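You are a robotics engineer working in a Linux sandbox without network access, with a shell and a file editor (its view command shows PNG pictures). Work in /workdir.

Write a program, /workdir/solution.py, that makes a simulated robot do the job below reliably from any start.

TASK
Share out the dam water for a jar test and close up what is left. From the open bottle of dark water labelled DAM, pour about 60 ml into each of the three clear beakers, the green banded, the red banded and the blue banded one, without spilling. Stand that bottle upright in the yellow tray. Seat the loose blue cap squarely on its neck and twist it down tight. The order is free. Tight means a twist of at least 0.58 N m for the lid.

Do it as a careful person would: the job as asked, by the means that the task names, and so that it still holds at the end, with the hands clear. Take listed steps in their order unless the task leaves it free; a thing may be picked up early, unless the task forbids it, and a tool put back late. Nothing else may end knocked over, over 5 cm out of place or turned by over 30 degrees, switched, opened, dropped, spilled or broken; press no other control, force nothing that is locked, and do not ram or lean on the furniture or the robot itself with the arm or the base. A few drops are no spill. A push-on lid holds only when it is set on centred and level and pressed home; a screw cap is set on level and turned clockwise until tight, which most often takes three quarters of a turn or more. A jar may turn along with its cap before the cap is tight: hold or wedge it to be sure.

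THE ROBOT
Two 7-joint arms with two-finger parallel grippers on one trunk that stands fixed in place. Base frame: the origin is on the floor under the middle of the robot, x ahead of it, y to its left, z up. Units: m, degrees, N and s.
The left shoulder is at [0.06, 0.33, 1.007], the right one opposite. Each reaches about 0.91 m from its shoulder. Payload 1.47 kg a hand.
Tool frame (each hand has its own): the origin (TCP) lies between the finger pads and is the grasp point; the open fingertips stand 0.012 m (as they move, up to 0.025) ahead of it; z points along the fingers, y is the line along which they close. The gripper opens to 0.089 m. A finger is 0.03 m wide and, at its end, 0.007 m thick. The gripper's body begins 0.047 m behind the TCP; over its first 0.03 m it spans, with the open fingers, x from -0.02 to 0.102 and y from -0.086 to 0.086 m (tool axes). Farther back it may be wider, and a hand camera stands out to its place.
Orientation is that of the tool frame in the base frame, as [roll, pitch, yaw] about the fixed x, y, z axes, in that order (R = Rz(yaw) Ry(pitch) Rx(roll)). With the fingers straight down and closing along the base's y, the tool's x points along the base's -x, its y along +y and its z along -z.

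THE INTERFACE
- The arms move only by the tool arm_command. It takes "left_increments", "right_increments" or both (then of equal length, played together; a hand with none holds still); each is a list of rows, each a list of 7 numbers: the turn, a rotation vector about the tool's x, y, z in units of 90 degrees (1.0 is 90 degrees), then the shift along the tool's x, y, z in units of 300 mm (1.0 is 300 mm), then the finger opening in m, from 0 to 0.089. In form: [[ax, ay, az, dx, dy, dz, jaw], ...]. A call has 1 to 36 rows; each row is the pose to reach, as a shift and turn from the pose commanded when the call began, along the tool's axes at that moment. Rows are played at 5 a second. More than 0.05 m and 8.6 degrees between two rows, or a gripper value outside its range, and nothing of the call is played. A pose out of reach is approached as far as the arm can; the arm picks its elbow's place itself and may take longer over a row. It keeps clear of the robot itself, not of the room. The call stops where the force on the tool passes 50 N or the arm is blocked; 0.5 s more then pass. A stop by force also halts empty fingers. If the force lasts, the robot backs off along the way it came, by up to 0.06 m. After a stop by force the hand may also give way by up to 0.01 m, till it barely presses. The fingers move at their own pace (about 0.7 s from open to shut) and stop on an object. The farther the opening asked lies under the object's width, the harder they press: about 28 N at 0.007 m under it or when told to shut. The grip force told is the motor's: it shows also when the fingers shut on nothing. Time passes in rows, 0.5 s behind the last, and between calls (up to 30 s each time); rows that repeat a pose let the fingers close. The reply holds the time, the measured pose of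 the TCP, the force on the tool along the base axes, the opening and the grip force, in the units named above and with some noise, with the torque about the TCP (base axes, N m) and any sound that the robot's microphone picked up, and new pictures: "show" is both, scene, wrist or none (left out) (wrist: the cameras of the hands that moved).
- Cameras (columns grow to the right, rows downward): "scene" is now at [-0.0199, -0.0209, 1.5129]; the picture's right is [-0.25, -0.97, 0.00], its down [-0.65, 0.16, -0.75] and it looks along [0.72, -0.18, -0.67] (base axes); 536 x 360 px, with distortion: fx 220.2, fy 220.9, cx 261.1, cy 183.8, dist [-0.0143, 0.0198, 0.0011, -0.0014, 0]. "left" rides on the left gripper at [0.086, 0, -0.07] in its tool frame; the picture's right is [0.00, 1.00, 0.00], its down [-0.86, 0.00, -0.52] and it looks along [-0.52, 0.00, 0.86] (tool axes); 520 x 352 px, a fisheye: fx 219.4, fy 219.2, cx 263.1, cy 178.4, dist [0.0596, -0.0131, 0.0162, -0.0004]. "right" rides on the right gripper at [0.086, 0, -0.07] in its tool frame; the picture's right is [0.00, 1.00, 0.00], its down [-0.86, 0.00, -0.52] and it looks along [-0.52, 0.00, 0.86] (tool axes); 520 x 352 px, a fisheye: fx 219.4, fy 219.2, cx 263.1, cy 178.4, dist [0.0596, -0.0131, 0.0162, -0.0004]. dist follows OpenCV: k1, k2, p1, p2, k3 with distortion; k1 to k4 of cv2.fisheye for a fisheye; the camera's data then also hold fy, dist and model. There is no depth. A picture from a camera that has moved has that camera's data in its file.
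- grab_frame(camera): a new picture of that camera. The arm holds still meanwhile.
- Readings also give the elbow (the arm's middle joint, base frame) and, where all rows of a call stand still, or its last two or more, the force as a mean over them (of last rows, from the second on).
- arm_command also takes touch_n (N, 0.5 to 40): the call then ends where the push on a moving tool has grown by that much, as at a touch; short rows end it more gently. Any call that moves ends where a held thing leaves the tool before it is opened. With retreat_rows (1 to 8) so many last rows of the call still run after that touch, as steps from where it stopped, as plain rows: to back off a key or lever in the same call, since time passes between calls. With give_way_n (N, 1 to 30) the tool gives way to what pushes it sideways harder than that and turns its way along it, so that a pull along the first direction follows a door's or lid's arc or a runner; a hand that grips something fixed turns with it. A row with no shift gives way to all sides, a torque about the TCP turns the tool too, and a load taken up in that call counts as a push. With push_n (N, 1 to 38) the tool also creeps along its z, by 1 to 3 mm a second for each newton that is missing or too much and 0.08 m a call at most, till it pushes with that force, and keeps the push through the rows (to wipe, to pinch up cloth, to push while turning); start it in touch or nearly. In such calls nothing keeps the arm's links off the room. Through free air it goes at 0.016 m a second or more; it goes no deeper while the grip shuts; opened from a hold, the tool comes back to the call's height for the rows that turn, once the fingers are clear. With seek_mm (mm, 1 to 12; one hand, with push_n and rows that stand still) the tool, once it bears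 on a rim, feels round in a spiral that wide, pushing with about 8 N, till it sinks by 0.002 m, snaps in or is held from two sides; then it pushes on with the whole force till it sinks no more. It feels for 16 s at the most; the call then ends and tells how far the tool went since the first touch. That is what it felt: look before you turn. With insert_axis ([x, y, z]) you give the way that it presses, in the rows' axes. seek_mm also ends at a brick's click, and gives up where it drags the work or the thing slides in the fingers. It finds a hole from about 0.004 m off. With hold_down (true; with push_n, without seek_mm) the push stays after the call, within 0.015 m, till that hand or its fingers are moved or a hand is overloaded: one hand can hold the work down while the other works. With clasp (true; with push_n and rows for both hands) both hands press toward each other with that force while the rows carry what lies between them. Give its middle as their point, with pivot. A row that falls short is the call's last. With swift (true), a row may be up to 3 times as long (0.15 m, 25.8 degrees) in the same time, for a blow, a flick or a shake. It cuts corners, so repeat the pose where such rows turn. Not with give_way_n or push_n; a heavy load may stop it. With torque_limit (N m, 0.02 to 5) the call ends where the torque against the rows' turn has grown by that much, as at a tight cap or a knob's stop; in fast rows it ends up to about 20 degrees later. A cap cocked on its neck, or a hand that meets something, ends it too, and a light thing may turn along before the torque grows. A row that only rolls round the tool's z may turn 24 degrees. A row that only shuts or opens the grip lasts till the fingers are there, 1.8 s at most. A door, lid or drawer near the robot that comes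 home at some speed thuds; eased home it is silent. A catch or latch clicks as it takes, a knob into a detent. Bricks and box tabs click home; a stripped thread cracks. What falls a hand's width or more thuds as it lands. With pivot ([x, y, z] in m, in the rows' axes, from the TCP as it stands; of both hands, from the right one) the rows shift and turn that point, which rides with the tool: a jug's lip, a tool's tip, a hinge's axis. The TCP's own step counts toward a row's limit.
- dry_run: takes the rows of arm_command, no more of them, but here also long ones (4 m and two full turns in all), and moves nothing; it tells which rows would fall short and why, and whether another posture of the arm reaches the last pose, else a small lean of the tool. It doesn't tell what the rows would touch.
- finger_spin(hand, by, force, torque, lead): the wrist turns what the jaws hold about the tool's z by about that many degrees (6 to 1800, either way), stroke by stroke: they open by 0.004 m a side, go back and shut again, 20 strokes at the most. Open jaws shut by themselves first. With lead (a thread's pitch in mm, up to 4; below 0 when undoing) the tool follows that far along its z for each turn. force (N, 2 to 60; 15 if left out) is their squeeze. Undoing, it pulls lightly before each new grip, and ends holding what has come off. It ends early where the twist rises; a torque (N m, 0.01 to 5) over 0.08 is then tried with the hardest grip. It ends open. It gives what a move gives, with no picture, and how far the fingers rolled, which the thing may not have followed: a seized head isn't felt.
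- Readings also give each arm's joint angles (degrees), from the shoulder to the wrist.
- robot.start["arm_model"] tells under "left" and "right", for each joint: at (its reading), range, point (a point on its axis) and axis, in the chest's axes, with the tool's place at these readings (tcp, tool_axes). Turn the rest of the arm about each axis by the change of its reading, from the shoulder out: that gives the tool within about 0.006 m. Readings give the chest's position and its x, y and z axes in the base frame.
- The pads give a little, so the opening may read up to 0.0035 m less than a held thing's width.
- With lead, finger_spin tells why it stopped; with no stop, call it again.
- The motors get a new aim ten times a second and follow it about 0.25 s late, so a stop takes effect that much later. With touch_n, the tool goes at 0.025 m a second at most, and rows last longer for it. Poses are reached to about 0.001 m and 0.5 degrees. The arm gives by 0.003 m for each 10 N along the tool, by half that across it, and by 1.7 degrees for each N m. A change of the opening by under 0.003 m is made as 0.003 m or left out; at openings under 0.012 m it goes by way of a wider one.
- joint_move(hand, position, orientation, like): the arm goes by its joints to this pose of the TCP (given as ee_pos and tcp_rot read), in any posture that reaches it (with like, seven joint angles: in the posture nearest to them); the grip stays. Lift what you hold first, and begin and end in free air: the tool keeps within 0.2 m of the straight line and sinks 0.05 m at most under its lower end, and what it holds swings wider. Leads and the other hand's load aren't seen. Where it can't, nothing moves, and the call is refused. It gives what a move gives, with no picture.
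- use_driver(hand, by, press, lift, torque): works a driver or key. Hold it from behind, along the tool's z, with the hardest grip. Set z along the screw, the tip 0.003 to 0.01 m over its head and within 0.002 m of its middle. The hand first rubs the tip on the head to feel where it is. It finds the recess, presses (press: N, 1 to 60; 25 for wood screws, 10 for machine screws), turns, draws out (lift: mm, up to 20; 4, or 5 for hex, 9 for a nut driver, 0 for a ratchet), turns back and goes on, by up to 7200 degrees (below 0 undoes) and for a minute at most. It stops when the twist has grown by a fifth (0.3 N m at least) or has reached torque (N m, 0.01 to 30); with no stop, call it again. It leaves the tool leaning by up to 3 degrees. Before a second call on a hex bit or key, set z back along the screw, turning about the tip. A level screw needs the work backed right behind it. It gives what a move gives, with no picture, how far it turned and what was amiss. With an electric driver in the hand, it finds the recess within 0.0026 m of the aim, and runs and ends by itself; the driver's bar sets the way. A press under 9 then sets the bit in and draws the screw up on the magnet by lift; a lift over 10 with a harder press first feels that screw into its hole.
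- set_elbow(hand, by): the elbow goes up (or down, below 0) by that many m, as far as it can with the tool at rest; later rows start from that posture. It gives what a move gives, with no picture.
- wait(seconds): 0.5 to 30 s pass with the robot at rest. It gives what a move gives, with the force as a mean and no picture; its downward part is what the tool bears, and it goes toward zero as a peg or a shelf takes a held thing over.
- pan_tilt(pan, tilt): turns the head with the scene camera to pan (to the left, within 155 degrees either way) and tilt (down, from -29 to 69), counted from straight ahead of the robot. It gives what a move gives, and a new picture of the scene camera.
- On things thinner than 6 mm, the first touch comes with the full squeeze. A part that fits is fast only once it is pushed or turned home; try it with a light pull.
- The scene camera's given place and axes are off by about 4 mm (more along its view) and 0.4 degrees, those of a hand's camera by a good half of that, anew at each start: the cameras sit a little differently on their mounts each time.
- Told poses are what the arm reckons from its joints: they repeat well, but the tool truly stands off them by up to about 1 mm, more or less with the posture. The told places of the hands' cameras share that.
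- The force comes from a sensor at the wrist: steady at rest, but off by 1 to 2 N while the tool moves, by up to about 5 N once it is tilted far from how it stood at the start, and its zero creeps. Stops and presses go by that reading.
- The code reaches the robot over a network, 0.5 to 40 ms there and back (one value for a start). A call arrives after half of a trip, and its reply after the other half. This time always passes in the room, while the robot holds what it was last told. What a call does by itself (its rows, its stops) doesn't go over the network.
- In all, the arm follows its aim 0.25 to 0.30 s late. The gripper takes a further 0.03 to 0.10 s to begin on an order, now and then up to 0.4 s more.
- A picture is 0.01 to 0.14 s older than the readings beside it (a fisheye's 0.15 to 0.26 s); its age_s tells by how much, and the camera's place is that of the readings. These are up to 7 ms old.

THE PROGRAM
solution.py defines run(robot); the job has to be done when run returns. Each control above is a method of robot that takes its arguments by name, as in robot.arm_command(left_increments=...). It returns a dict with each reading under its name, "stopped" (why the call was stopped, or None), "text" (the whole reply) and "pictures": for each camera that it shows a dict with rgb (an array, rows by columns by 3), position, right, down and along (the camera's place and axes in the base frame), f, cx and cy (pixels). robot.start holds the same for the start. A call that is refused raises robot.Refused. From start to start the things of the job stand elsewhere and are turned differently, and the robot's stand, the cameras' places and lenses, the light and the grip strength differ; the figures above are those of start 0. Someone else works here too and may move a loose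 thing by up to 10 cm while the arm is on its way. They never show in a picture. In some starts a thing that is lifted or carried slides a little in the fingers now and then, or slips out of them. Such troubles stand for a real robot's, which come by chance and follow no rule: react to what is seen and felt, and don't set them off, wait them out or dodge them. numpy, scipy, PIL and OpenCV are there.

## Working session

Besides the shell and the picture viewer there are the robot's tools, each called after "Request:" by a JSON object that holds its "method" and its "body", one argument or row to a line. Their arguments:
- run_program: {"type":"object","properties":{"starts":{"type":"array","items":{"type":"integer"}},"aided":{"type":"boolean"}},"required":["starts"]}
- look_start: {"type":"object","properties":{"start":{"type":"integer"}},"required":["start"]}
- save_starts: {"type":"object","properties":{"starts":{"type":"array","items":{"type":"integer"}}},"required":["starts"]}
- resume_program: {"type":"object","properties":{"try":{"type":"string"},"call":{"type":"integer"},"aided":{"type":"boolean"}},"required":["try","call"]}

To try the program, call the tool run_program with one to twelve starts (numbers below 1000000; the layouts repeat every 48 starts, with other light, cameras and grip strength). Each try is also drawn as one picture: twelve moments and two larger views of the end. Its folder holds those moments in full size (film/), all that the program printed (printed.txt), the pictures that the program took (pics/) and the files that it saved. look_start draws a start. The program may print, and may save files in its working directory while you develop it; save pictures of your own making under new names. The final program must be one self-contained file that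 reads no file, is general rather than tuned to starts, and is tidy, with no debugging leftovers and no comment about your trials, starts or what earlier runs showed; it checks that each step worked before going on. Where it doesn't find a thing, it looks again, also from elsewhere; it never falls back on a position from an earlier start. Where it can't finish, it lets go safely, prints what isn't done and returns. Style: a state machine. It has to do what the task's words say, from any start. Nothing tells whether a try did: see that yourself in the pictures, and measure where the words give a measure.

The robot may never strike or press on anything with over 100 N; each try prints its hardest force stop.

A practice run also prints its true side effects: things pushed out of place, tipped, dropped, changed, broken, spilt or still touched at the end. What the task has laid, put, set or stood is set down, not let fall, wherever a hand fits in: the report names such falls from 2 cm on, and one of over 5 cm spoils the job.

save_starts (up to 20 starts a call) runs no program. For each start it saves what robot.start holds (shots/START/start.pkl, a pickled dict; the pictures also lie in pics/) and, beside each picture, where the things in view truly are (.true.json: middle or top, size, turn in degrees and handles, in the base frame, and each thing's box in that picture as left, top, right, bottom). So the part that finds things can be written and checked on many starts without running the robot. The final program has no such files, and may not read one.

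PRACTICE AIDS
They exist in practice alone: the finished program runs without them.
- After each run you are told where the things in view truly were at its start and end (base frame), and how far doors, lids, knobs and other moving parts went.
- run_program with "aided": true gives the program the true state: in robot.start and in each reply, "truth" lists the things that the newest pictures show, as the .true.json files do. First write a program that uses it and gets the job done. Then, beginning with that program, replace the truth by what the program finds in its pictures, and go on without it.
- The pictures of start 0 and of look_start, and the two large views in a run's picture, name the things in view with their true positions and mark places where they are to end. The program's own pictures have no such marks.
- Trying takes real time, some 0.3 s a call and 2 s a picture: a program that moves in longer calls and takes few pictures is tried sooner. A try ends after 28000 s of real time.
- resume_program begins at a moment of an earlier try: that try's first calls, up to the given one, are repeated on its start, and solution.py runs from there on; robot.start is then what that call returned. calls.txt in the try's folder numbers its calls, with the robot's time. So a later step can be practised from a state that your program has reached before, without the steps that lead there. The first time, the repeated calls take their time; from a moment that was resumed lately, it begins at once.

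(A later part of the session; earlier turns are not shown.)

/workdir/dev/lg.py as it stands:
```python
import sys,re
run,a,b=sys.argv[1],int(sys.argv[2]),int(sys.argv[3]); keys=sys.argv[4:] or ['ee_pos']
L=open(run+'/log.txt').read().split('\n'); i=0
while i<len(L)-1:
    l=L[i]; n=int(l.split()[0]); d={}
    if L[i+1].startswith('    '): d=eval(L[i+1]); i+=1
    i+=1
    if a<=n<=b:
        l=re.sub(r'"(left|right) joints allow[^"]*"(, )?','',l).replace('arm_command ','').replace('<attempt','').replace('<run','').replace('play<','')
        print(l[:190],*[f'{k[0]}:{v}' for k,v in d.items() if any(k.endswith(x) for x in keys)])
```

Request:
{"method": "run_program", "body": {
  "starts": [1019,1032,1035,1041],
  "aided": true
}}

```text
start 1019: the program ran to its end; ended at 352 s after 196 calls; force stops 0; side effects: none; picture: runs/022_start1019/film.png
truly, at the start (base frame, m): sample bottle middle [0.784, 0.282, 0.946], turned -147.0 degrees; green banded beaker middle [0.594, -0.029, 0.925], turned -155.0 degrees; red banded beaker middle [0.758, -0.348, 0.925], turned -77.0 degrees; blue banded beaker middle [0.731, -0.093, 0.925], turned -155.0 degrees; yellow fittings tray top [0.715, 0.497, 0.883], turned -172.0 degrees
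truly, at the end (base frame, m): sample bottle middle [0.715, 0.497, 0.95], turned -129.0 degrees; green banded beaker middle [0.594, -0.029, 0.925], turned -155.0 degrees; red banded beaker middle [0.758, -0.348, 0.925], turned -77.0 degrees; blue banded beaker middle [0.731, -0.093, 0.925], turned -155.0 degrees; yellow fittings tray top [0.715, 0.497, 0.883], turned -172.0 degrees; lid middle [0.715, 0.497, 1.013], turned 107.0 degrees; fittings tray middle [0.715, 0.497, 0.9], turned -172.0 degrees
truly, parts that move: acidity meter read button slides from 0 (shut) to 3 (open) mm: -0 at the start, -0 to -0 on the way, -0 at the end; acidity meter power button slides from 0 (shut) to 3 (open) mm: -0 at the start, -0 to -0 on the way, -0 at the end; vials drawer slides from 0 (shut) to 368 (open) mm: 0 at the start, 0 to 0 on the way, 0 at the end; turbidity meter power button slides from 0 (shut) to 3 (open) mm: -0 at the start, -0 to -0 on the way, -0 at the end; electrode arm slides from 0 (shut) to 90 (open) mm: 0.1 at the start, 0.1 to 0.1 on the way, 0.1 at the end; ball valve handle turns from 0 (shut) to 90 (open) degrees: -0 at the start, -0 to -0 on the way, -0 at the end; turbidity meter read button slides from 0 (shut) to 3 (open) mm: -0 at the start, -0 to -0 on the way, -0 at the end; turbidity meter zero button slides from 0 (shut) to 3 (open) mm: -0 at the start, -0 to -0 on the way, -0 at the end
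survey|takeB|blue 11|blue 57|set_down|takeB|red 43|red 64|green 37|green 58|set_down|take_cap|steadyB|seat_cap|push 124|tighten|spun 239|spun 1|0.69Nm|leaveB|takeB|stand_in_tray|survey|Done.

start 1032: the program ran to its end; ended at 365 s after 206 calls; force stops 0; side effects: none; picture: runs/022_start1032/film.png
truly, at the start (base frame, m): sample bottle middle [0.776, 0.169, 0.946], turned 175.0 degrees; green banded beaker middle [0.765, 0.054, 0.925], turned 166.0 degrees; red banded beaker middle [0.785, -0.292, 0.925], turned -108.0 degrees; blue banded beaker middle [0.702, -0.106, 0.925], turned -114.0 degrees; yellow fittings tray top [0.709, 0.342, 0.883], turned -1.0 degrees
truly, at the end (base frame, m): sample bottle middle [0.71, 0.346, 0.95], turned 168.0 degrees; green banded beaker middle [0.765, 0.054, 0.925], turned 166.0 degrees; red banded beaker middle [0.785, -0.292, 0.925], turned -108.0 degrees; blue banded beaker middle [0.702, -0.106, 0.925], turned -114.0 degrees; yellow fittings tray top [0.709, 0.342, 0.883], turned -1.0 degrees; lid middle [0.71, 0.346, 1.013], turned 51.0 degrees; fittings tray middle [0.709, 0.342, 0.9], turned -1.0 degrees
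truly, parts that move: acidity meter read button slides from 0 (shut) to 3 (open) mm: -0 at the start, -0 to -0 on the way, -0 at the end; acidity meter power button slides from 0 (shut) to 3 (open) mm: -0 at the start, -0 to -0 on the way, -0 at the end; electrode arm slides from 0 (shut) to 90 (open) mm: 0.1 at the start, 0.1 to 0.1 on the way, 0.1 at the end; turbidity meter power button slides from 0 (shut) to 3 (open) mm: -0 at the start, -0 to -0 on the way, -0 at the end; turbidity meter zero button slides from 0 (shut) to 3 (open) mm: -0 at the start, -0 to -0 on the way, -0 at the end; turbidity meter read button slides from 0 (shut) to 3 (open) mm: -0 at the start, -0 to -0 on the way, -0 at the end; ball valve handle turns from 0 (shut) to 90 (open) degrees: -0 at the start, -0 to -0 on the way, -0 at the end; pump rollers turns from 0 (shut) to 360 (open) degrees: -0 at the start, -0 to -0 on the way, -0 at the end
survey|takeB|green 13|green 56|green 63|set_down|bottle has slid by 3 mm|set_down|takeB|red 34|red 63|blue 36|blue 56|set_down|bottle has slid by 2 mm|set_down|take_cap|MOVED tray 25 w2.0 call 120|steadyB|seat_cap|cap has slid by 12 mm|push 122|tighten|spun 235|spun 1|0.65Nm|leaveB|takeB|stand_in_tray|survey|Done.

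start 1035: the program ran to its end; ended at 347 s after 191 calls; force stops 0; side effects: none; picture: runs/022_start1035/film.png
truly, at the start (base frame, m): sample bottle middle [0.713, -0.144, 0.946], turned -15.0 degrees; green banded beaker middle [0.605, -0.205, 0.925], turned 4.0 degrees; red banded beaker middle [0.704, -0.47, 0.925], turned -50.0 degrees; blue banded beaker middle [0.59, -0.51, 0.925], turned -40.0 degrees; yellow fittings tray top [0.706, 0.214, 0.883], turned 107.0 degrees; lid middle [0.63, -0.085, 0.888], turned 0.0 degrees; fittings tray middle [0.706, 0.214, 0.9], turned 107.0 degrees; lid middle [0.9, 0.07, 1.008], turned -90.0 degrees; lid middle [0.9, 0.175, 1.008], turned -90.0 degrees; pH four buffer bottle middle [0.9, 0.07, 0.946], turned -90.0 degrees
truly, at the end (base frame, m): sample bottle middle [0.713, 0.22, 0.95], turned 68.0 degrees; green banded beaker middle [0.605, -0.205, 0.925], turned 4.0 degrees; red banded beaker middle [0.704, -0.47, 0.925], turned -50.0 degrees; blue banded beaker middle [0.59, -0.51, 0.925], turned -40.0 degrees; yellow fittings tray top [0.706, 0.214, 0.883], turned 107.0 degrees; lid middle [0.713, 0.22, 1.013], turned 50.0 degrees; fittings tray middle [0.706, 0.214, 0.9], turned 107.0 degrees
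truly, parts that move: turbidity meter power button slides from 0 (shut) to 3 (open) mm: -0 at the start, -0 to -0 on the way, -0 at the end; turbidity meter zero button slides from 0 (shut) to 3 (open) mm: -0 at the start, -0 to -0 on the way, -0 at the end; ball valve handle turns from 0 (shut) to 90 (open) degrees: -0 at the start, -0 to -0 on the way, -0 at the end; turbidity meter read button slides from 0 (shut) to 3 (open) mm: -0 at the start, -0 to -0 on the way, -0 at the end; elbows drawer slides from 0 (shut) to 368 (open) mm: 0 at the start, 0 to 0 on the way, 0 at the end; pump rollers turns from 0 (shut) to 360 (open) degrees: -0 at the start, -0 to -0 on the way, -0 at the end; dosing pump dose dial turns from 0 (shut) to 120 (open) degrees: -0 at the start, -0 to -0 on the way, -0 at the end; acidity meter read button slides from 0 (shut) to 3 (open) mm: -0 at the start, -0 to -0 on the way, -0 at the end
survey|takeB|green 13|green 57|set_down|takeB|blue 37|blue 62|red 41|red 62|set_down|take_cap|steadyB|seat_cap|push 123|tighten|spun 248|spun 1|0.71Nm|leaveB|takeB|stand_in_tray|survey|Done.

start 1041: the program ran to its end; ended at 392 s after 227 calls; force stops 0; side effects: none; picture: runs/022_start1041/film.png
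truly, at the start (base frame, m): sample bottle middle [0.831, 0.179, 0.946], turned 138.0 degrees; green banded beaker middle [0.829, 0.045, 0.925], turned -86.0 degrees; red banded beaker middle [0.808, -0.275, 0.925], turned -74.0 degrees; blue banded beaker middle [0.731, -0.169, 0.925], turned -117.0 degrees; yellow fittings tray top [0.762, 0.472, 0.883], turned 103.0 degrees
truly, at the end (base frame, m): sample bottle middle [0.768, 0.476, 0.95], turned -167.0 degrees; green banded beaker middle [0.829, 0.045, 0.925], turned -86.0 degrees; red banded beaker middle [0.808, -0.275, 0.925], turned -74.0 degrees; blue banded beaker middle [0.731, -0.169, 0.925], turned -117.0 degrees; yellow fittings tray top [0.762, 0.472, 0.883], turned 103.0 degrees; lid middle [0.768, 0.476, 1.012], turned 59.0 degrees
truly, parts that move: electrode arm slides from 0 (shut) to 90 (open) mm: 0.1 at the start, 0.1 to 0.1 on the way, 0.1 at the end; turbidity meter power button slides from 0 (shut) to 3 (open) mm: -0 at the start, -0 to -0 on the way, -0 at the end; acidity meter read button slides from 0 (shut) to 3 (open) mm: -0 at the start, -0 to -0 on the way, -0 at the end; turbidity meter zero button slides from 0 (shut) to 3 (open) mm: -0 at the start, -0 to -0 on the way, -0 at the end; ball valve handle turns from 0 (shut) to 90 (open) degrees: -0 at the start, -0 to -0 on the way, -0 at the end; pump rollers turns from 0 (shut) to 360 (open) degrees: -0 at the start, -0 to -0 on the way, -0 at the end; dosing pump dose dial turns from 0 (shut) to 120 (open) degrees: -0 at the start, -0 to -0 on the way, -0 at the end; turbidity meter read button slides from 0 (shut) to 3 (open) mm: -0 at the start, -0 to -0 on the way, -0 at the end
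survey|takeB|set_down|takeB|bottle has slid by 3 mm|red 12|red 57|green 36|green 59|blue 40|blue 62|set_down|take_cap|steadyB|seat_cap|push 123|tighten|spun 232|spun 1|0.65Nm|leaveB|takeB|bottle has left left hand|recover|survey|takeB|stand_in_tray|survey|Done.
```

```bash
cd /workdir/dev && R=../runs/022_start1032; grep -n "seat_cap" $R/log.txt | cut -d: -f2 | cut -d' ' -f1 | tr '\n' ' '; echo; python3 lg.py $R 150 166 right_ee_pos right_width right_ft_force left_ee_pos | cut -c1-260; echo; R=../runs/022_start1041; n=$(grep "recover" $R/log.txt | head -1 | cut -d' ' -f1); python3 lg.py $R $((n-4)) $((n+2)) left_ee_pos left_width left_ft_force | cut -c1-330
```

```text
144 146 148 149 150 151 152 153 154 
150 feel<seat_cap t=245.7 ["stopped in row 8 (left hand): the force on the tool changed by as much as was asked; the commanded pose now lies on the row's line, as far along as the tool got"] l:[0.5949, 0.0868, 1.0267] r:[0.5951, 0.0889, 0.9285] r:[-0.4, 0.4, -
151 seat_cap t=247.4 [] l:[0.5955, 0.0872, 1.0169] r:[0.5951, 0.0886, 0.9285] r:[-0.4, -0.3, -1.6] r:0.0583
152 grab_frame picture<seat_cap t=None ['taken']
153 set_jaw<let_go<seat_cap t=249.3 [] l:[0.5952, 0.0872, 1.0171] r:[0.5951, 0.0891, 0.9286] r:[-0.6, 1.0, -1.2] r:0.0583
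154 move<seat_cap t=250.8 [] l:[0.5952, 0.0875, 1.0579] r:[0.5952, 0.0889, 0.9286] r:[-0.5, 0.4, -1.1] r:0.0583
155 dry_run reaches<<genexpr><plan<plan_approach<come_over t=None ['every row is in reach']
156 move<come_over<tighten t=253.7 [] l:[0.5871, 0.1125, 1.1042] r:[0.5951, 0.089, 0.9286] r:[-0.8, 1.0, -1.0] r:0.0583
157 grab_frame picture<view<look<still_there<come_over t=None ['taken']
158 move<come_over<tighten t=257.6 [] l:[0.5755, 0.0792, 1.1042] r:[0.5951, 0.089, 0.9286] r:[-0.4, 0.5, -0.9] r:0.0583
159 grab_frame picture<view<look<still_there<come_over t=None ['taken']
160 move<come_over<tighten t=259.5 [] l:[0.5958, 0.0887, 1.0538] r:[0.5951, 0.089, 0.9286] r:[-0.4, 0.5, -0.8] r:0.0583
161 move<tighten t=261.3 [] l:[0.5956, 0.0895, 1.0291] r:[0.5951, 0.089, 0.9286] r:[-0.6, 0.7, -1.2] r:0.0583
162 finger_spin spin<spin<tighten t=287.6 ['fingers rolled: 235.0', 'strokes: 4', 'stopped: the twist at the wrist rose to the torque asked for'] l:[0.5953, 0.0888, 1.0272] r:[0.5951, 0.089, 0.9285] r:[-0.4, 0.7, -1.3] r:0.0576
163 finger_spin spin<spin<tighten t=300.0 ['fingers rolled: 1.0', 'strokes: 2', 'stopped: the twist at the wrist rose to the torque asked for'] l:[0.595, 0.0889, 1.0273] r:[0.5951, 0.089, 0.9285] r:[-0.3, 1.1, -1.4] r:0.0576
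164 set_jaw<twists_by<tighten t=301.6 [] l:[0.595, 0.0889, 1.0274] r:[0.5951, 0.0889, 0.9285] r:[-0.2, 0.4, -1.3] r:0.0576
165 twists_by<tighten t=302.7 [] l:[0.595, 0.0889, 1.0274] r:[0.5951, 0.0889, 0.9285] r:[-0.2, 0.5, -1.3] r:0.0576
166 twists_by<tighten t=303.9 [] l:[0.595, 0.0889, 1.0274] r:[0.5952, 0.089, 0.9285] r:[-0.3, 0.6, -1.1] r:0.0576

189 grab_frame picture<close_on<take_bottle t=None ['taken']
190 move<take_bottle t=338.5 ['stopped in row 7 (left hand): the held thing left the tool; the commanded pose is now the measured one'] l:[0.6475, 0.2643, 1.0378] l:[1.6, -0.6, -0.2] l:0.0451
191 set_jaw<let_go<back_off t=339.6 [] l:[0.6475, 0.2643, 1.0378] l:[1.6, -0.5, -0.3] l:0.0451
192 set_jaw<let_go<back_off t=341.2 [] l:[0.6475, 0.2643, 1.0377] l:[1.6, -0.5, -0.2] l:0.0888
193 move<back_off<recover t=342.4 [] l:[0.6253, 0.2342, 1.0527] l:[1.4, -0.6, -0.2] l:0.0888
194 move<back_off<recover t=343.9 [] l:[0.5567, 0.3061, 1.1095] l:[1.5, -0.5, -0.1] l:0.0888
195 joint_move swing<park<recover t=348.3 [] l:[0.3802, 0.5803, 1.2006] l:[0.9, -0.3, 0.1] l:0.0888
```

Request:
{"method": "run_program", "body": {
  "starts": [1021,1030,1040,1044,1047,1049,1051,1053,1081,1094,1006,1008],
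  "aided": true
}}

```text
start 1021: the program ran to its end; ended at 327 s after 185 calls; force stops 0; side effects: none; picture: runs/023_start1021/film.png
truly, at the start (base frame, m): sample bottle middle [0.779, 0.275, 0.946], turned -39.0 degrees; green banded beaker middle [0.589, -0.006, 0.925], turned 176.0 degrees; red banded beaker middle [0.726, -0.113, 0.925], turned 58.0 degrees; blue banded beaker middle [0.62, 0.148, 0.925], turned 125.0 degrees; yellow fittings tray top [0.729, 0.494, 0.883], turned -90.0 degrees
truly, at the end (base frame, m): sample bottle middle [0.737, 0.503, 0.95], turned 37.0 degrees; green banded beaker middle [0.589, -0.006, 0.925], turned 176.0 degrees; red banded beaker middle [0.726, -0.113, 0.925], turned 58.0 degrees; blue banded beaker middle [0.62, 0.148, 0.925], turned 125.0 degrees; yellow fittings tray top [0.729, 0.494, 0.883], turned -90.0 degrees; lid middle [0.737, 0.503, 1.013], turned -107.0 degrees; fittings tray middle [0.729, 0.494, 0.9], turned -90.0 degrees
truly, parts that move: acidity meter read button slides from 0 (shut) to 3 (open) mm: -0 at the start, -0 to -0 on the way, -0 at the end; acidity meter power button slides from 0 (shut) to 3 (open) mm: -0 at the start, -0 to -0 on the way, -0 at the end; electrode arm slides from 0 (shut) to 90 (open) mm: 0.1 at the start, 0.1 to 0.1 on the way, 0.1 at the end; turbidity meter power button slides from 0 (shut) to 3 (open) mm: -0 at the start, -0 to -0 on the way, -0 at the end; ball valve handle turns from 0 (shut) to 90 (open) degrees: -0 at the start, -0 to -0 on the way, -0 at the end; turbidity meter read button slides from 0 (shut) to 3 (open) mm: -0 at the start, -0 to -0 on the way, -0 at the end; turbidity meter zero button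 slides from 0 (shut) to 3 (open) mm: -0 at the start, -0 to -0 on the way, -0 at the end; pump rollers turns from 0 (shut) to 360 (open) degrees: -0 at the start, -0 to -0 on the way, -0 at the end
survey|takeB|MOVED tray 20 w1.3 call 23|red 16|red 54|red 60|blue 41|blue 62|green 44|green 59|set_down|take_cap|steadyB|seat_cap|push 124|tighten|spun 230|spun 1|0.65Nm|leaveB|takeB|stand_in_tray|survey|Done.

start 1030: the program ran to its end; ended at 482 s after 287 calls; force stops 0; side effects: none; picture: runs/023_start1030/film.png
truly, at the start (base frame, m): sample bottle middle [0.71, 0.117, 0.946], turned 8.0 degrees; green banded beaker middle [0.735, -0.031, 0.925], turned -79.0 degrees; red banded beaker middle [0.688, -0.288, 0.925], turned 104.0 degrees; blue banded beaker middle [0.578, -0.03, 0.925], turned -89.0 degrees; yellow fittings tray top [0.721, 0.317, 0.883], turned -92.0 degrees
truly, at the end (base frame, m): sample bottle middle [0.727, 0.324, 0.95], turned 73.0 degrees; green banded beaker middle [0.735, -0.031, 0.925], turned -80.0 degrees; red banded beaker middle [0.688, -0.288, 0.925], turned 104.0 degrees; blue banded beaker middle [0.578, -0.03, 0.925], turned -89.0 degrees; yellow fittings tray top [0.721, 0.317, 0.883], turned -92.0 degrees; lid middle [0.727, 0.324, 1.013], turned -98.0 degrees; fittings tray middle [0.721, 0.317, 0.9], turned -92.0 degrees
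truly, parts that move: turbidity meter power button slides from 0 (shut) to 3 (open) mm: -0 at the start, -0 to -0 on the way, -0 at the end; turbidity meter zero button slides from 0 (shut) to 3 (open) mm: -0 at the start, -0 to -0 on the way, -0 at the end; ball valve handle turns from 0 (shut) to 90 (open) degrees: -0 at the start, -0 to -0 on the way, -0 at the end; turbidity meter read button slides from 0 (shut) to 3 (open) mm: -0 at the start, -0 to -0 on the way, -0 at the end; elbows drawer slides from 0 (shut) to 368 (open) mm: 0 at the start, 0 to 0 on the way, 0 at the end; tees drawer slides from 0 (shut) to 368 (open) mm: 0 at the start, 0 to 0 on the way, 0 at the end; pump rollers turns from 0 (shut) to 360 (open) degrees: -0 at the start, -0 to -0 on the way, -0 at the end; dosing pump dose dial turns from 0 (shut) to 120 (open) degrees: -0 at the start, -0 to -0 on the way, -0 at the end
survey|takeB|bottle has slid by 7 mm|bottle has slid by 4 mm|bottle has slid by 5 mm|bottle has slid too far and has to be gripped anew|recover|bottle has slid by 5 mm|recover|MOVED bottle 28 w4.0 call 51|survey|takeB|green 13|green 60|blue 42|blue 63|red 33|bottle has slid by 2 mm|bottle has slid by 6 mm|red 47|red 47|bottle has slid by 3 mm|bottle has slid by 2 mm|bottle has slid too far and has to be gripped anew|recover|MOVED bottle 22 w3.9 call 156|survey|takeB|bottle has slid by 2 mm|red 74|set_down|bottle has slid by 2 mm|set_down|take_cap|steadyB|seat_cap|push 133|seek 123|tighten|spun 248|spun 1|0.65Nm|leaveB|takeB|stand_in_tray|survey|Done.

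start 1040: the program ran to its end; ended at 316 s after 175 calls; force stops 0; side effects: none; picture: runs/023_start1040/film.png
truly, at the start (base frame, m): sample bottle middle [0.769, 0.24, 0.946], turned 1.0 degrees; green banded beaker middle [0.728, 0.066, 0.925], turned -19.0 degrees; red banded beaker middle [0.671, -0.079, 0.925], turned -8.0 degrees; blue banded beaker middle [0.595, 0.102, 0.925], turned 101.0 degrees; yellow fittings tray top [0.682, 0.46, 0.883], turned 161.0 degrees
truly, at the end (base frame, m): sample bottle middle [0.684, 0.46, 0.95], turned 3.0 degrees; green banded beaker middle [0.728, 0.066, 0.925], turned -19.0 degrees; red banded beaker middle [0.671, -0.079, 0.925], turned -8.0 degrees; blue banded beaker middle [0.595, 0.102, 0.925], turned 100.0 degrees; yellow fittings tray top [0.682, 0.46, 0.883], turned 161.0 degrees; lid middle [0.684, 0.46, 1.013], turned -111.0 degrees; fittings tray middle [0.682, 0.46, 0.9], turned 161.0 degrees
truly, parts that move: acidity meter read button slides from 0 (shut) to 3 (open) mm: -0 at the start, -0 to -0 on the way, -0 at the end; acidity meter power button slides from 0 (shut) to 3 (open) mm: -0 at the start, -0 to -0 on the way, -0 at the end; vials drawer slides from 0 (shut) to 368 (open) mm: 0 at the start, 0 to 0 on the way, 0 at the end; turbidity meter power button slides from 0 (shut) to 3 (open) mm: -0 at the start, -0 to -0 on the way, -0 at the end; ball valve handle turns from 0 (shut) to 90 (open) degrees: -0 at the start, -0 to -0 on the way, -0 at the end; electrode arm slides from 0 (shut) to 90 (open) mm: 0.1 at the start, 0.1 to 0.1 on the way, 0.1 at the end; turbidity meter zero button slides from 0 (shut) to 3 (open) mm: -0 at the start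, -0 to -0 on the way, -0 at the end; left glassware cupboard door turns from 0 (shut) to 100 (open) degrees: 0 at the start, 0 to 0 on the way, 0 at the end
survey|takeB|red 13|red 48|red 58|green 41|green 64|blue 39|blue 61|set_down|take_cap|steadyB|seat_cap|push 124|tighten|spun 228|spun 1|0.70Nm|leaveB|takeB|stand_in_tray|survey|Done.

start 1044: the program ran to its end; ended at 319 s after 175 calls; force stops 0; side effects: none; picture: runs/023_start1044/film.png
truly, at the start (base frame, m): sample bottle middle [0.681, 0.102, 0.946], turned -40.0 degrees; green banded beaker middle [0.671, -0.184, 0.925], turned 97.0 degrees; red banded beaker middle [0.679, -0.48, 0.925], turned 64.0 degrees; blue banded beaker middle [0.645, -0.298, 0.925], turned 164.0 degrees; yellow fittings tray top [0.721, 0.317, 0.883], turned -72.0 degrees
truly, at the end (base frame, m): sample bottle middle [0.721, 0.324, 0.95], turned -32.0 degrees; green banded beaker middle [0.671, -0.184, 0.925], turned 97.0 degrees; red banded beaker middle [0.679, -0.48, 0.925], turned 64.0 degrees; blue banded beaker middle [0.645, -0.298, 0.925], turned 165.0 degrees; yellow fittings tray top [0.721, 0.317, 0.883], turned -72.0 degrees; lid middle [0.721, 0.324, 1.013], turned -26.0 degrees; fittings tray middle [0.721, 0.317, 0.9], turned -72.0 degrees
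truly, parts that move: turbidity meter power button slides from 0 (shut) to 3 (open) mm: -0 at the start, -0 to -0 on the way, -0 at the end; ball valve handle turns from 0 (shut) to 90 (open) degrees: -0 at the start, -0 to -0 on the way, -0 at the end; elbows drawer slides from 0 (shut) to 368 (open) mm: 0 at the start, 0 to 0 on the way, 0 at the end; acidity meter read button slides from 0 (shut) to 3 (open) mm: -0 at the start, -0 to -0 on the way, -0 at the end; acidity meter power button slides from 0 (shut) to 3 (open) mm: -0 at the start, -0 to -0 on the way, -0 at the end; vials drawer slides from 0 (shut) to 368 (open) mm: 0 at the start, 0 to 0 on the way, 0 at the end
survey|takeB|red 14|red 61|green 45|green 61|blue 42|blue 62|set_down|take_cap|steadyB|seat_cap|push 132|seek 123|tighten|spun 226|spun 1|0.78Nm|leaveB|takeB|stand_in_tray|survey|Done.

start 1047: the program ran to its end; ended at 336 s after 192 calls; force stops 0; side effects: none; picture: runs/023_start1047/film.png
truly, at the start (base frame, m): sample bottle middle [0.788, -0.04, 0.946], turned -110.0 degrees; green banded beaker middle [0.584, -0.1, 0.925], turned -9.0 degrees; red banded beaker middle [0.637, -0.492, 0.925], turned 7.0 degrees; blue banded beaker middle [0.59, -0.339, 0.925], turned -159.0 degrees; yellow fittings tray top [0.694, 0.243, 0.883], turned 51.0 degrees
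truly, at the end (base frame, m): sample bottle middle [0.695, 0.247, 0.95], turned -50.0 degrees; green banded beaker middle [0.576, -0.096, 0.925], turned -9.0 degrees; red banded beaker middle [0.637, -0.492, 0.925], turned 7.0 degrees; blue banded beaker middle [0.59, -0.339, 0.925], turned -159.0 degrees; yellow fittings tray top [0.694, 0.244, 0.883], turned 51.0 degrees; lid middle [0.695, 0.247, 1.013], turned -79.0 degrees; fittings tray middle [0.694, 0.244, 0.9], turned 51.0 degrees
truly, parts that move: ball valve handle turns from 0 (shut) to 90 (open) degrees: -0 at the start, -0 to -0 on the way, -0 at the end; turbidity meter read button slides from 0 (shut) to 3 (open) mm: -0 at the start, -0 to -0 on the way, -0 at the end; turbidity meter zero button slides from 0 (shut) to 3 (open) mm: -0 at the start, -0 to -0 on the way, -0 at the end; elbows drawer slides from 0 (shut) to 368 (open) mm: 0 at the start, 0 to 0 on the way, 0 at the end; pump rollers turns from 0 (shut) to 360 (open) degrees: -0 at the start, -0 to -0 on the way, -0 at the end; dosing pump dose dial turns from 0 (shut) to 120 (open) degrees: -0 at the start, -0 to -0 on the way, -0 at the end; acidity meter read button slides from 0 (shut) to 3 (open) mm: -0 at the start, -0 to -0 on the way, -0 at the end
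survey|takeB|red 14|red 55|red 59|green 40|green 60|blue 38|blue 55|blue 63|set_down|take_cap|steadyB|seat_cap|cap has slid by 4 mm|push 125|tighten|spun 205|spun 10|0.65Nm|right hand fell short|recover|survey|takeB|stand_in_tray|survey|Done.

start 1049: the program ran to its end; ended at 383 s after 224 calls; force stops 0; side effects: none; picture: runs/023_start1049/film.png
truly, at the start (base frame, m): sample bottle middle [0.769, -0.175, 0.946], turned 14.0 degrees; green banded beaker middle [0.662, -0.339, 0.925], turned -137.0 degrees; red banded beaker middle [0.666, -0.562, 0.925], turned 74.0 degrees; blue banded beaker middle [0.639, -0.22, 0.925], turned 167.0 degrees; yellow fittings tray top [0.634, 0.128, 0.883], turned 91.0 degrees
truly, at the end (base frame, m): sample bottle middle [0.631, 0.129, 0.95], turned 86.0 degrees; green banded beaker middle [0.662, -0.339, 0.925], turned -137.0 degrees; red banded beaker middle [0.666, -0.562, 0.925], turned 74.0 degrees; blue banded beaker middle [0.639, -0.22, 0.925], turned 167.0 degrees; yellow fittings tray top [0.634, 0.128, 0.883], turned 91.0 degrees; lid middle [0.631, 0.129, 1.013], turned 22.0 degrees; fittings tray middle [0.634, 0.128, 0.9], turned 91.0 degrees
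truly, parts that move: ball valve handle turns from 0 (shut) to 90 (open) degrees: -0 at the start, -0 to -0 on the way, -0 at the end; turbidity meter read button slides from 0 (shut) to 3 (open) mm: -0 at the start, -0 to -0 on the way, -0 at the end; turbidity meter zero button slides from 0 (shut) to 3 (open) mm: -0 at the start, -0 to -0 on the way, -0 at the end; elbows drawer slides from 0 (shut) to 368 (open) mm: 0 at the start, 0 to 0 on the way, 0 at the end; vials drawer slides from 0 (shut) to 368 (open) mm: 0 at the start, 0 to 0 on the way, 0 at the end; turbidity meter power button slides from 0 (shut) to 3 (open) mm: -0 at the start, -0 to -0 on the way, -0 at the end
survey|takeB|red 10|red 56|bottle has slid by 2 mm|green 37|green 62|bottle has slid by 7 mm|bottle has slid by 5 mm|bottle has slid too far and has to be gripped anew|recover|survey|takeB|blue 40|blue 60|set_down|bottle has slid by 6 mm|set_down|take_cap|steadyB|seat_cap|push 123|tighten|spun 239|spun 1|0.85Nm|leaveB|takeB|stand_in_tray|bottle has slid by 6 mm|stand_in_tray|survey|Done.

start 1051: the program ran to its end; ended at 327 s after 176 calls; force stops 0; side effects: none; picture: runs/023_start1051/film.png
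truly, at the start (base frame, m): sample bottle middle [0.745, -0.185, 0.946], turned 35.0 degrees; green banded beaker middle [0.613, -0.148, 0.925], turned 67.0 degrees; red banded beaker middle [0.631, -0.587, 0.925], turned -5.0 degrees; blue banded beaker middle [0.591, -0.331, 0.925], turned 79.0 degrees; yellow fittings tray top [0.681, 0.31, 0.883], turned 91.0 degrees; lid middle [0.63, -0.065, 0.888], turned 0.0 degrees; lid middle [0.9, 0.09, 1.008], turned -90.0 degrees; fittings tray middle [0.681, 0.31, 0.9], turned 91.0 degrees; lid middle [0.9, 0.195, 1.008], turned -90.0 degrees; pH four buffer bottle middle [0.9, 0.09, 0.946], turned -90.0 degrees
truly, at the end (base frame, m): sample bottle middle [0.68, 0.313, 0.95], turned 58.0 degrees; green banded beaker middle [0.613, -0.148, 0.925], turned 67.0 degrees; red banded beaker middle [0.631, -0.587, 0.925], turned -5.0 degrees; blue banded beaker middle [0.591, -0.331, 0.925], turned 79.0 degrees; yellow fittings tray top [0.681, 0.31, 0.883], turned 91.0 degrees; lid middle [0.68, 0.313, 1.013], turned 104.0 degrees; fittings tray middle [0.681, 0.31, 0.9], turned 91.0 degrees
truly, parts that move: ball valve handle turns from 0 (shut) to 90 (open) degrees: -0 at the start, -0 to -0 on the way, -0 at the end; pump rollers turns from 0 (shut) to 360 (open) degrees: -0 at the start, -0 to -0 on the way, -0 at the end; turbidity meter read button slides from 0 (shut) to 3 (open) mm: -0 at the start, -0 to -0 on the way, -0 at the end; turbidity meter zero button slides from 0 (shut) to 3 (open) mm: -0 at the start, -0 to -0 on the way, -0 at the end; elbows drawer slides from 0 (shut) to 368 (open) mm: 0 at the start, 0 to 0 on the way, 0 at the end; turbidity meter power button slides from 0 (shut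) to 3 (open) mm: -0 at the start, -0 to -0 on the way, -0 at the end; vials drawer slides from 0 (shut) to 368 (open) mm: 0 at the start, 0 to 0 on the way, 0 at the end; acidity meter read button slides from 0 (shut) to 3 (open) mm: -0 at the start, -0 to -0 on the way, -0 at the end
survey|takeB|red 18|red 58|green 44|green 58|blue 40|blue 61|set_down|bottle has slid by 3 mm|set_down|take_cap|steadyB|seat_cap|push 124|tighten|spun 233|spun 1|0.67Nm|leaveB|takeB|stand_in_tray|survey|Done.

start 1053: the program ran to its end; ended at 317 s after 175 calls; force stops 0; side effects: none; picture: runs/023_start1053/film.png
truly, at the start (base frame, m): sample bottle middle [0.662, -0.071, 0.946], turned 5.0 degrees; green banded beaker middle [0.761, -0.105, 0.925], turned 70.0 degrees; red banded beaker middle [0.697, -0.488, 0.925], turned 7.0 degrees; blue banded beaker middle [0.611, -0.309, 0.925], turned 168.0 degrees; yellow fittings tray top [0.711, 0.341, 0.883], turned 105.0 degrees; lid middle [0.63, 0.013, 0.888], turned 0.0 degrees
truly, at the end (base frame, m): sample bottle middle [0.711, 0.342, 0.95], turned 63.0 degrees; green banded beaker middle [0.761, -0.105, 0.925], turned 70.0 degrees; red banded beaker middle [0.697, -0.488, 0.925], turned 7.0 degrees; blue banded beaker middle [0.611, -0.309, 0.925], turned 168.0 degrees; yellow fittings tray top [0.711, 0.341, 0.883], turned 105.0 degrees; lid middle [0.711, 0.342, 1.013], turned -143.0 degrees; fittings tray middle [0.711, 0.341, 0.9], turned 105.0 degrees
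truly, parts that move: ball valve handle turns from 0 (shut) to 90 (open) degrees: -0 at the start, -0 to -0 on the way, -0 at the end; turbidity meter read button slides from 0 (shut) to 3 (open) mm: -0 at the start, -0 to -0 on the way, -0 at the end; elbows drawer slides from 0 (shut) to 368 (open) mm: 0 at the start, 0 to 0 on the way, 0 at the end; pump rollers turns from 0 (shut) to 360 (open) degrees: -0 at the start, -0 to -0 on the way, -0 at the end; turbidity meter zero button slides from 0 (shut) to 3 (open) mm: -0 at the start, -0 to -0 on the way, -0 at the end; acidity meter read button slides from 0 (shut) to 3 (open) mm: -0 at the start, -0 to -0 on the way, -0 at the end; electrode arm slides from 0 (shut) to 90 (open) mm: 0.1 at the start, 0.1 to 0.1 on the way, 0.1 at the end; acidity meter power button slides from 0 (shut) to 3 (open) mm: -0 at the start, -0 to -0 on the way, -0 at the end
survey|takeB|red 17|red 60|blue 39|blue 58|green 45|green 62|set_down|take_cap|steadyB|seat_cap|push 125|tighten|spun 243|spun 1|0.79Nm|leaveB|takeB|stand_in_tray|survey|Done.

start 1081: the program ran to its end; ended at 323 s after 177 calls; force stops 0; side effects: none; picture: runs/023_start1081/film.png
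truly, at the start (base frame, m): sample bottle middle [0.736, 0.295, 0.946], turned -91.0 degrees; green banded beaker middle [0.607, 0.035, 0.925], turned 139.0 degrees; red banded beaker middle [0.753, -0.107, 0.925], turned 158.0 degrees; blue banded beaker middle [0.602, 0.178, 0.925], turned 172.0 degrees; yellow fittings tray top [0.69, 0.584, 0.883], turned -102.0 degrees
truly, at the end (base frame, m): sample bottle middle [0.691, 0.585, 0.95], turned 23.0 degrees; green banded beaker middle [0.607, 0.035, 0.925], turned 139.0 degrees; red banded beaker middle [0.753, -0.107, 0.925], turned 158.0 degrees; blue banded beaker middle [0.602, 0.178, 0.925], turned 172.0 degrees; yellow fittings tray top [0.69, 0.584, 0.883], turned -102.0 degrees; lid middle [0.691, 0.585, 1.013], turned -100.0 degrees
truly, parts that move: acidity meter power button slides from 0 (shut) to 3 (open) mm: -0 at the start, -0 to -0 on the way, -0 at the end; acidity meter read button slides from 0 (shut) to 3 (open) mm: -0 at the start, -0 to -0 on the way, -0 at the end; vials drawer slides from 0 (shut) to 368 (open) mm: 0 at the start, 0 to 0 on the way, 0 at the end; acidity meter cal button slides from 0 (shut) to 3 (open) mm: -0 at the start, -0 to -0 on the way, -0 at the end; electrode arm slides from 0 (shut) to 90 (open) mm: 0.1 at the start, 0.1 to 0.1 on the way, 0.1 at the end; turbidity meter power button slides from 0 (shut) to 3 (open) mm: -0 at the start, -0 to -0 on the way, -0 at the end; turbidity meter zero button slides from 0 (shut) to 3 (open) mm: -0 at the start, -0 to -0 on the way, -0 at the end; turbidity meter read button slides from 0 (shut) to 3 (open) mm: -0 at the start, -0 to -0 on the way, -0 at the end
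survey|takeB|green 17|green 53|green 57|red 41|red 57|blue 39|blue 61|set_down|take_cap|steadyB|seat_cap|push 123|tighten|spun 228|spun 1|0.65Nm|leaveB|takeB|stand_in_tray|survey|Done.

start 1094: the program ran to its end; ended at 314 s after 172 calls; force stops 0; side effects: none; picture: runs/023_start1094/film.png
truly, at the start (base frame, m): sample bottle middle [0.649, 0.025, 0.946], turned -84.0 degrees; green banded beaker middle [0.785, -0.04, 0.925], turned 127.0 degrees; red banded beaker middle [0.742, -0.233, 0.925], turned -148.0 degrees; blue banded beaker middle [0.613, 0.136, 0.925], turned -77.0 degrees; yellow fittings tray top [0.648, 0.573, 0.883], turned 93.0 degrees
truly, at the end (base frame, m): sample bottle middle [0.647, 0.587, 0.95], turned -26.0 degrees; green banded beaker middle [0.785, -0.04, 0.925], turned 127.0 degrees; red banded beaker middle [0.742, -0.233, 0.925], turned -148.0 degrees; blue banded beaker middle [0.613, 0.136, 0.925], turned -77.0 degrees; yellow fittings tray top [0.648, 0.573, 0.883], turned 93.0 degrees; lid middle [0.647, 0.587, 1.013], turned 86.0 degrees
truly, parts that move: ball valve handle turns from 0 (shut) to 90 (open) degrees: -0 at the start, -0 to -0 on the way, -0 at the end; turbidity meter read button slides from 0 (shut) to 3 (open) mm: -0 at the start, -0 to -0 on the way, -0 at the end; turbidity meter zero button slides from 0 (shut) to 3 (open) mm: -0 at the start, -0 to -0 on the way, -0 at the end; turbidity meter power button slides from 0 (shut) to 3 (open) mm: -0 at the start, -0 to -0 on the way, -0 at the end; pump rollers turns from 0 (shut) to 360 (open) degrees: -0 at the start, -0 to -0 on the way, -0 at the end; dosing pump dose dial turns from 0 (shut) to 120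 (open) degrees: -0 at the start, -0 to -0 on the way, -0 at the end; elbows drawer slides from 0 (shut) to 368 (open) mm: 0 at the start, 0 to 0 on the way, 0 at the end; left glassware cupboard door turns from 0 (shut) to 100 (open) degrees: 0 at the start, 0 to 0 on the way, 0 at the end
survey|takeB|green 14|green 60|red 41|red 57|blue 39|blue 63|set_down|take_cap|steadyB|seat_cap|push 123|tighten|spun 203|spun 9|0.66Nm|leaveB|takeB|stand_in_tray|survey|Done.

start 1006: the program ran to its end; ended at 300 s after 170 calls; force stops 0; side effects: none; picture: runs/023_start1006/film.png
truly, at the start (base frame, m): sample bottle middle [0.801, -0.156, 0.946], turned 30.0 degrees; green banded beaker middle [0.759, -0.435, 0.925], turned -6.0 degrees; red banded beaker middle [0.637, -0.483, 0.925], turned 33.0 degrees; blue banded beaker middle [0.682, -0.311, 0.925], turned 50.0 degrees; yellow fittings tray top [0.721, 0.172, 0.883], turned 118.0 degrees
truly, at the end (base frame, m): sample bottle middle [0.719, 0.181, 0.95], turned 73.0 degrees; green banded beaker middle [0.759, -0.435, 0.925], turned -6.0 degrees; red banded beaker middle [0.637, -0.483, 0.925], turned 33.0 degrees; blue banded beaker middle [0.682, -0.311, 0.925], turned 50.0 degrees; yellow fittings tray top [0.721, 0.172, 0.883], turned 118.0 degrees; lid middle [0.719, 0.181, 1.013], turned 161.0 degrees; fittings tray middle [0.721, 0.172, 0.9], turned 118.0 degrees
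truly, parts that move: ball valve handle turns from 0 (shut) to 90 (open) degrees: -0 at the start, -0 to -0 on the way, -0 at the end; turbidity meter read button slides from 0 (shut) to 3 (open) mm: -0 at the start, -0 to -0 on the way, -0 at the end; turbidity meter zero button slides from 0 (shut) to 3 (open) mm: -0 at the start, -0 to -0 on the way, -0 at the end; elbows drawer slides from 0 (shut) to 368 (open) mm: 0 at the start, 0 to 0 on the way, 0 at the end; pump rollers turns from 0 (shut) to 360 (open) degrees: -0 at the start, -0 to -0 on the way, -0 at the end; dosing pump dose dial turns from 0 (shut) to 120 (open) degrees: -0 at the start, -0 to -0 on the way, -0 at the end; turbidity meter power button slides from 0 (shut) to 3 (open) mm: -0 at the start, -0 to -0 on the way, -0 at the end; acidity meter read button slides from 0 (shut) to 3 (open) mm: -0 at the start, -0 to -0 on the way, -0 at the end
survey|takeB|red 12|red 58|green 43|green 61|blue 40|blue 61|set_down|take_cap|steadyB|seat_cap|push 123|tighten|spun 220|spun 1|0.79Nm|leaveB|takeB|stand_in_tray|survey|Done.

start 1008: the program ran to its end; ended at 335 s after 184 calls; force stops 0; side effects: none; picture: runs/023_start1008/film.png
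truly, at the start (base frame, m): sample bottle middle [0.628, -0.172, 0.946], turned 33.0 degrees; green banded beaker middle [0.624, -0.388, 0.925], turned -125.0 degrees; red banded beaker middle [0.732, -0.562, 0.925], turned -106.0 degrees; blue banded beaker middle [0.73, -0.247, 0.925], turned 15.0 degrees; yellow fittings tray top [0.69, 0.178, 0.883], turned -101.0 degrees; lid middle [0.63, -0.088, 0.888], turned 0.0 degrees; fittings tray middle [0.69, 0.178, 0.9], turned -101.0 degrees
truly, at the end (base frame, m): sample bottle middle [0.69, 0.176, 0.95], turned 69.0 degrees; green banded beaker middle [0.624, -0.388, 0.925], turned -125.0 degrees; red banded beaker middle [0.732, -0.562, 0.925], turned -106.0 degrees; blue banded beaker middle [0.73, -0.247, 0.925], turned 15.0 degrees; yellow fittings tray top [0.69, 0.178, 0.883], turned -101.0 degrees; lid middle [0.69, 0.176, 1.013], turned 143.0 degrees; fittings tray middle [0.69, 0.178, 0.9], turned -101.0 degrees
truly, parts that move: ball valve handle turns from 0 (shut) to 90 (open) degrees: -0 at the start, -0 to -0 on the way, -0 at the end; elbows drawer slides from 0 (shut) to 368 (open) mm: 0 at the start, 0 to 0 on the way, 0 at the end; turbidity meter read button slides from 0 (shut) to 3 (open) mm: -0 at the start, -0 to -0 on the way, -0 at the end; turbidity meter zero button slides from 0 (shut) to 3 (open) mm: -0 at the start, -0 to -0 on the way, -0 at the end; turbidity meter power button slides from 0 (shut) to 3 (open) mm: -0 at the start, -0 to -0 on the way, -0 at the end; acidity meter read button slides from 0 (shut) to 3 (open) mm: -0 at the start, -0 to -0 on the way, -0 at the end
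survey|takeB|red 13|red 55|red 57|blue 44|blue 63|bottle has slid by 4 mm|green 30|green 57|set_down|bottle has slid by 4 mm|set_down|take_cap|steadyB|seat_cap|push 124|tighten|spun 218|spun 1|0.65Nm|leaveB|takeB|bottle has slid by 6 mm|stand_in_tray|survey|Done.
```

```bash
cd /workdir/dev && R=../runs/023_start1030; ls $R/*.pkl | wc -l; python3 lg.py $R 108 182 zz | grep -v "dry_run" | cut -c1-70 | awk '{printf "%s %s %s | ", $1,$2,$3}' | sed 's/grab_frame picture//g; s/ t=None//g'; echo; cat t_gv.py; cat t_tilt.py | head -30
```

```text
8
108 move<tip<fill t=166.1 | 109 move<pour t=168.3 | 111 move<pour t=172.9 | 112 <view<look<still_there<pour | 113 move<fill<pour t=174.7 | 114 move<tip<fill t=177.5 | 115 move<tip<fill t=179.7 | 116 wait wait<fill<pour | 117 move<tip<fill t=184.0 | 118 wait wait<fill<pour | 119 <fill<pour | 120 move<tip<fill t=188.4 | 121 move<pour t=190.6 | 123 move<pour t=193.1 | 124 <view<look<still_there<pour | 125 move<pour t=195.5 | 127 move<pour t=197.9 | 128 <view<look<still_there<pour | 129 move<fill<pour t=199.6 | 130 move<tip<fill t=202.6 | 131 move<tip<fill t=204.4 | 132 wait wait<fill<pour | 133 move<tip<fill t=209.0 | 134 wait wait<fill<pour | 135 <fill<pour | 136 move<tip<fill t=212.6 | 137 move<tip<fill t=214.1 | 138 wait wait<fill<pour | 139 move<tip<fill t=218.7 | 140 wait wait<fill<pour | 141 <fill<pour | 142 move<tip<fill t=223.1 | 143 move<pour t=225.2 | 145 move<pour t=227.7 | 146 <view<look<still_there<pour | 147 move<pour t=230.1 | 148 set_jaw<let_go<back_off t=231.2 | 150 move<put_down<recover t=233.3 | 151 <view<look<put_down<recover | 152 move<put_down<recover t=235.1 | 153 feel<put_down<recover t=241.9 | 154 set_jaw<let_go<put_down t=243.5 | 155 move<put_down<recover t=245.7 | 156 <view<look<put_down<recover | 157 joint_move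 swing<park<recover | 158 joint_move swing<survey | 159 joint_move swing<survey | 160 <view<survey | 161 <view<survey | 162 joint_move swing<park<take_bottle | 163 joint_move swing<plan_approach<grasp_bottle<take_bottle | 164 <view<look<plan_approach<grasp_bottle | 166 move<grasp_bottle<take_bottle t=262.9 | 167 <view<look<still_there<grasp_bottle | 168 move<grasp_bottle<take_bottle t=265.1 | 169 <view<grasp_bottle<take_bottle | 170 move<grasp_bottle<take_bottle t=267.5 | 171 <view<grasp_bottle<take_bottle | 172 set_jaw<close_on<take_bottle t=269.5 | 173 <close_on<take_bottle | 174 move<take_bottle t=271.8 | 175 <view<look<take_bottle | 177 move<pour t=276.4 | 178 <view<look<still_there<pour | 179 move<fill<pour t=278.0 | 180 move<tip<fill t=281.1 | 181 move<tip<fill t=282.7 | 182 wait wait<fill<pour | 
from lib import *
ims=[]
for f in sys.argv[1:]:
    p,place,seen,balls=pickle.load(open(f,'rb')); v=View(p,balls); now=see_water(v,place)
    rim=fit_rim(v,place); foot=v.eye+(rim.centre-v.eye)*RIM_R/rim.radius-UP*RIM_H
    im=draw(p,foot+UP*RIM_H+spokes(40)*RIM_R,sc=3)
    if now: im=draw(p,foot+UP*(now/(math.pi*WATER_R**2*1e6)+WATER_FLOOR)+spokes(30)*WATER_R,(0,0,255),im,sc=3)
    c=(v.pixels(foot+UP*.06)*3).astype(int); im=cv2.copyMakeBorder(im,300,300,300,300,0)[c[1]+300-200:c[1]+300+200,c[0]+300-200:c[0]+300+200].copy()
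    cv2.putText(im,'%s %.1f %s r%.1f s%.2f'%(f[-15:-4],seen or -1,now and round(now,1),rim.radius*1000,rim.support),(2,14),0,.5,(0,255,255)); ims.append(im)
while len(ims)%3: ims.append(ims[0]*0)
cv2.imwrite('/tmp/m.png',np.vstack([np.hstack(ims[k:k+3]) for k in range(0,len(ims),3)]))
from lib import *
import re
for run in sys.argv[1:]:
    s=int(run.split('start')[-1]); S=pickle.load(open(f'/workdir/shots/{s%48}/start.pkl','rb')); ch=Pose(np.array(S['chest position']),np.eye(3))
    L=open(run+'/log.txt').read().split('\n'); W=[(a,eval(b)) for a,b in zip(L[::2],L[1::2]) if ' wait wait<fill' in a]
    P=[re.findall(r'(\w+): steepest ([\d.]+), expected ([\d.]+), seen ([\d.]+|None)',l)[0] for l in open(run+'/printed.txt') if 'steepest' in l]
    print(run[-12:]); sh={}; out=[]
    for (a,r),(b,st,ex,seen) in zip(W[::2],P):
        h='left' if r['left_width']<.07 else 'right'; m=ArmModel(S['arm_model'][h],ch); t=m.links(np.radians(r[h+'_joint angles'])[None])[0]
        tl=min((math.degrees(math.acos((t.R[0]@g.R.T)[2,2])) for g,_ in CARRY_GRIPS),key=lambda x:abs(x-float(st)))
        d=float(seen)-sh.get(b,0); sh[b]=float(seen); tot=sum(sh.values())
        print(f'  {b:6s} cmd {st} act {tl:.1f} poured {d:5.1f} total {tot:5.1f}  total+kept(cmd) {tot+kept_at(float(st)):.1f}  +lag {tot+kept_at(float(st))+lagging(d):.1f}')
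```

```bash
cd /workdir/dev && R=../runs/023_start1030; python3 t_gv.py $R/gauge_0{2,3,4,5,6,7}.pkl
```

```text
(no output)
```

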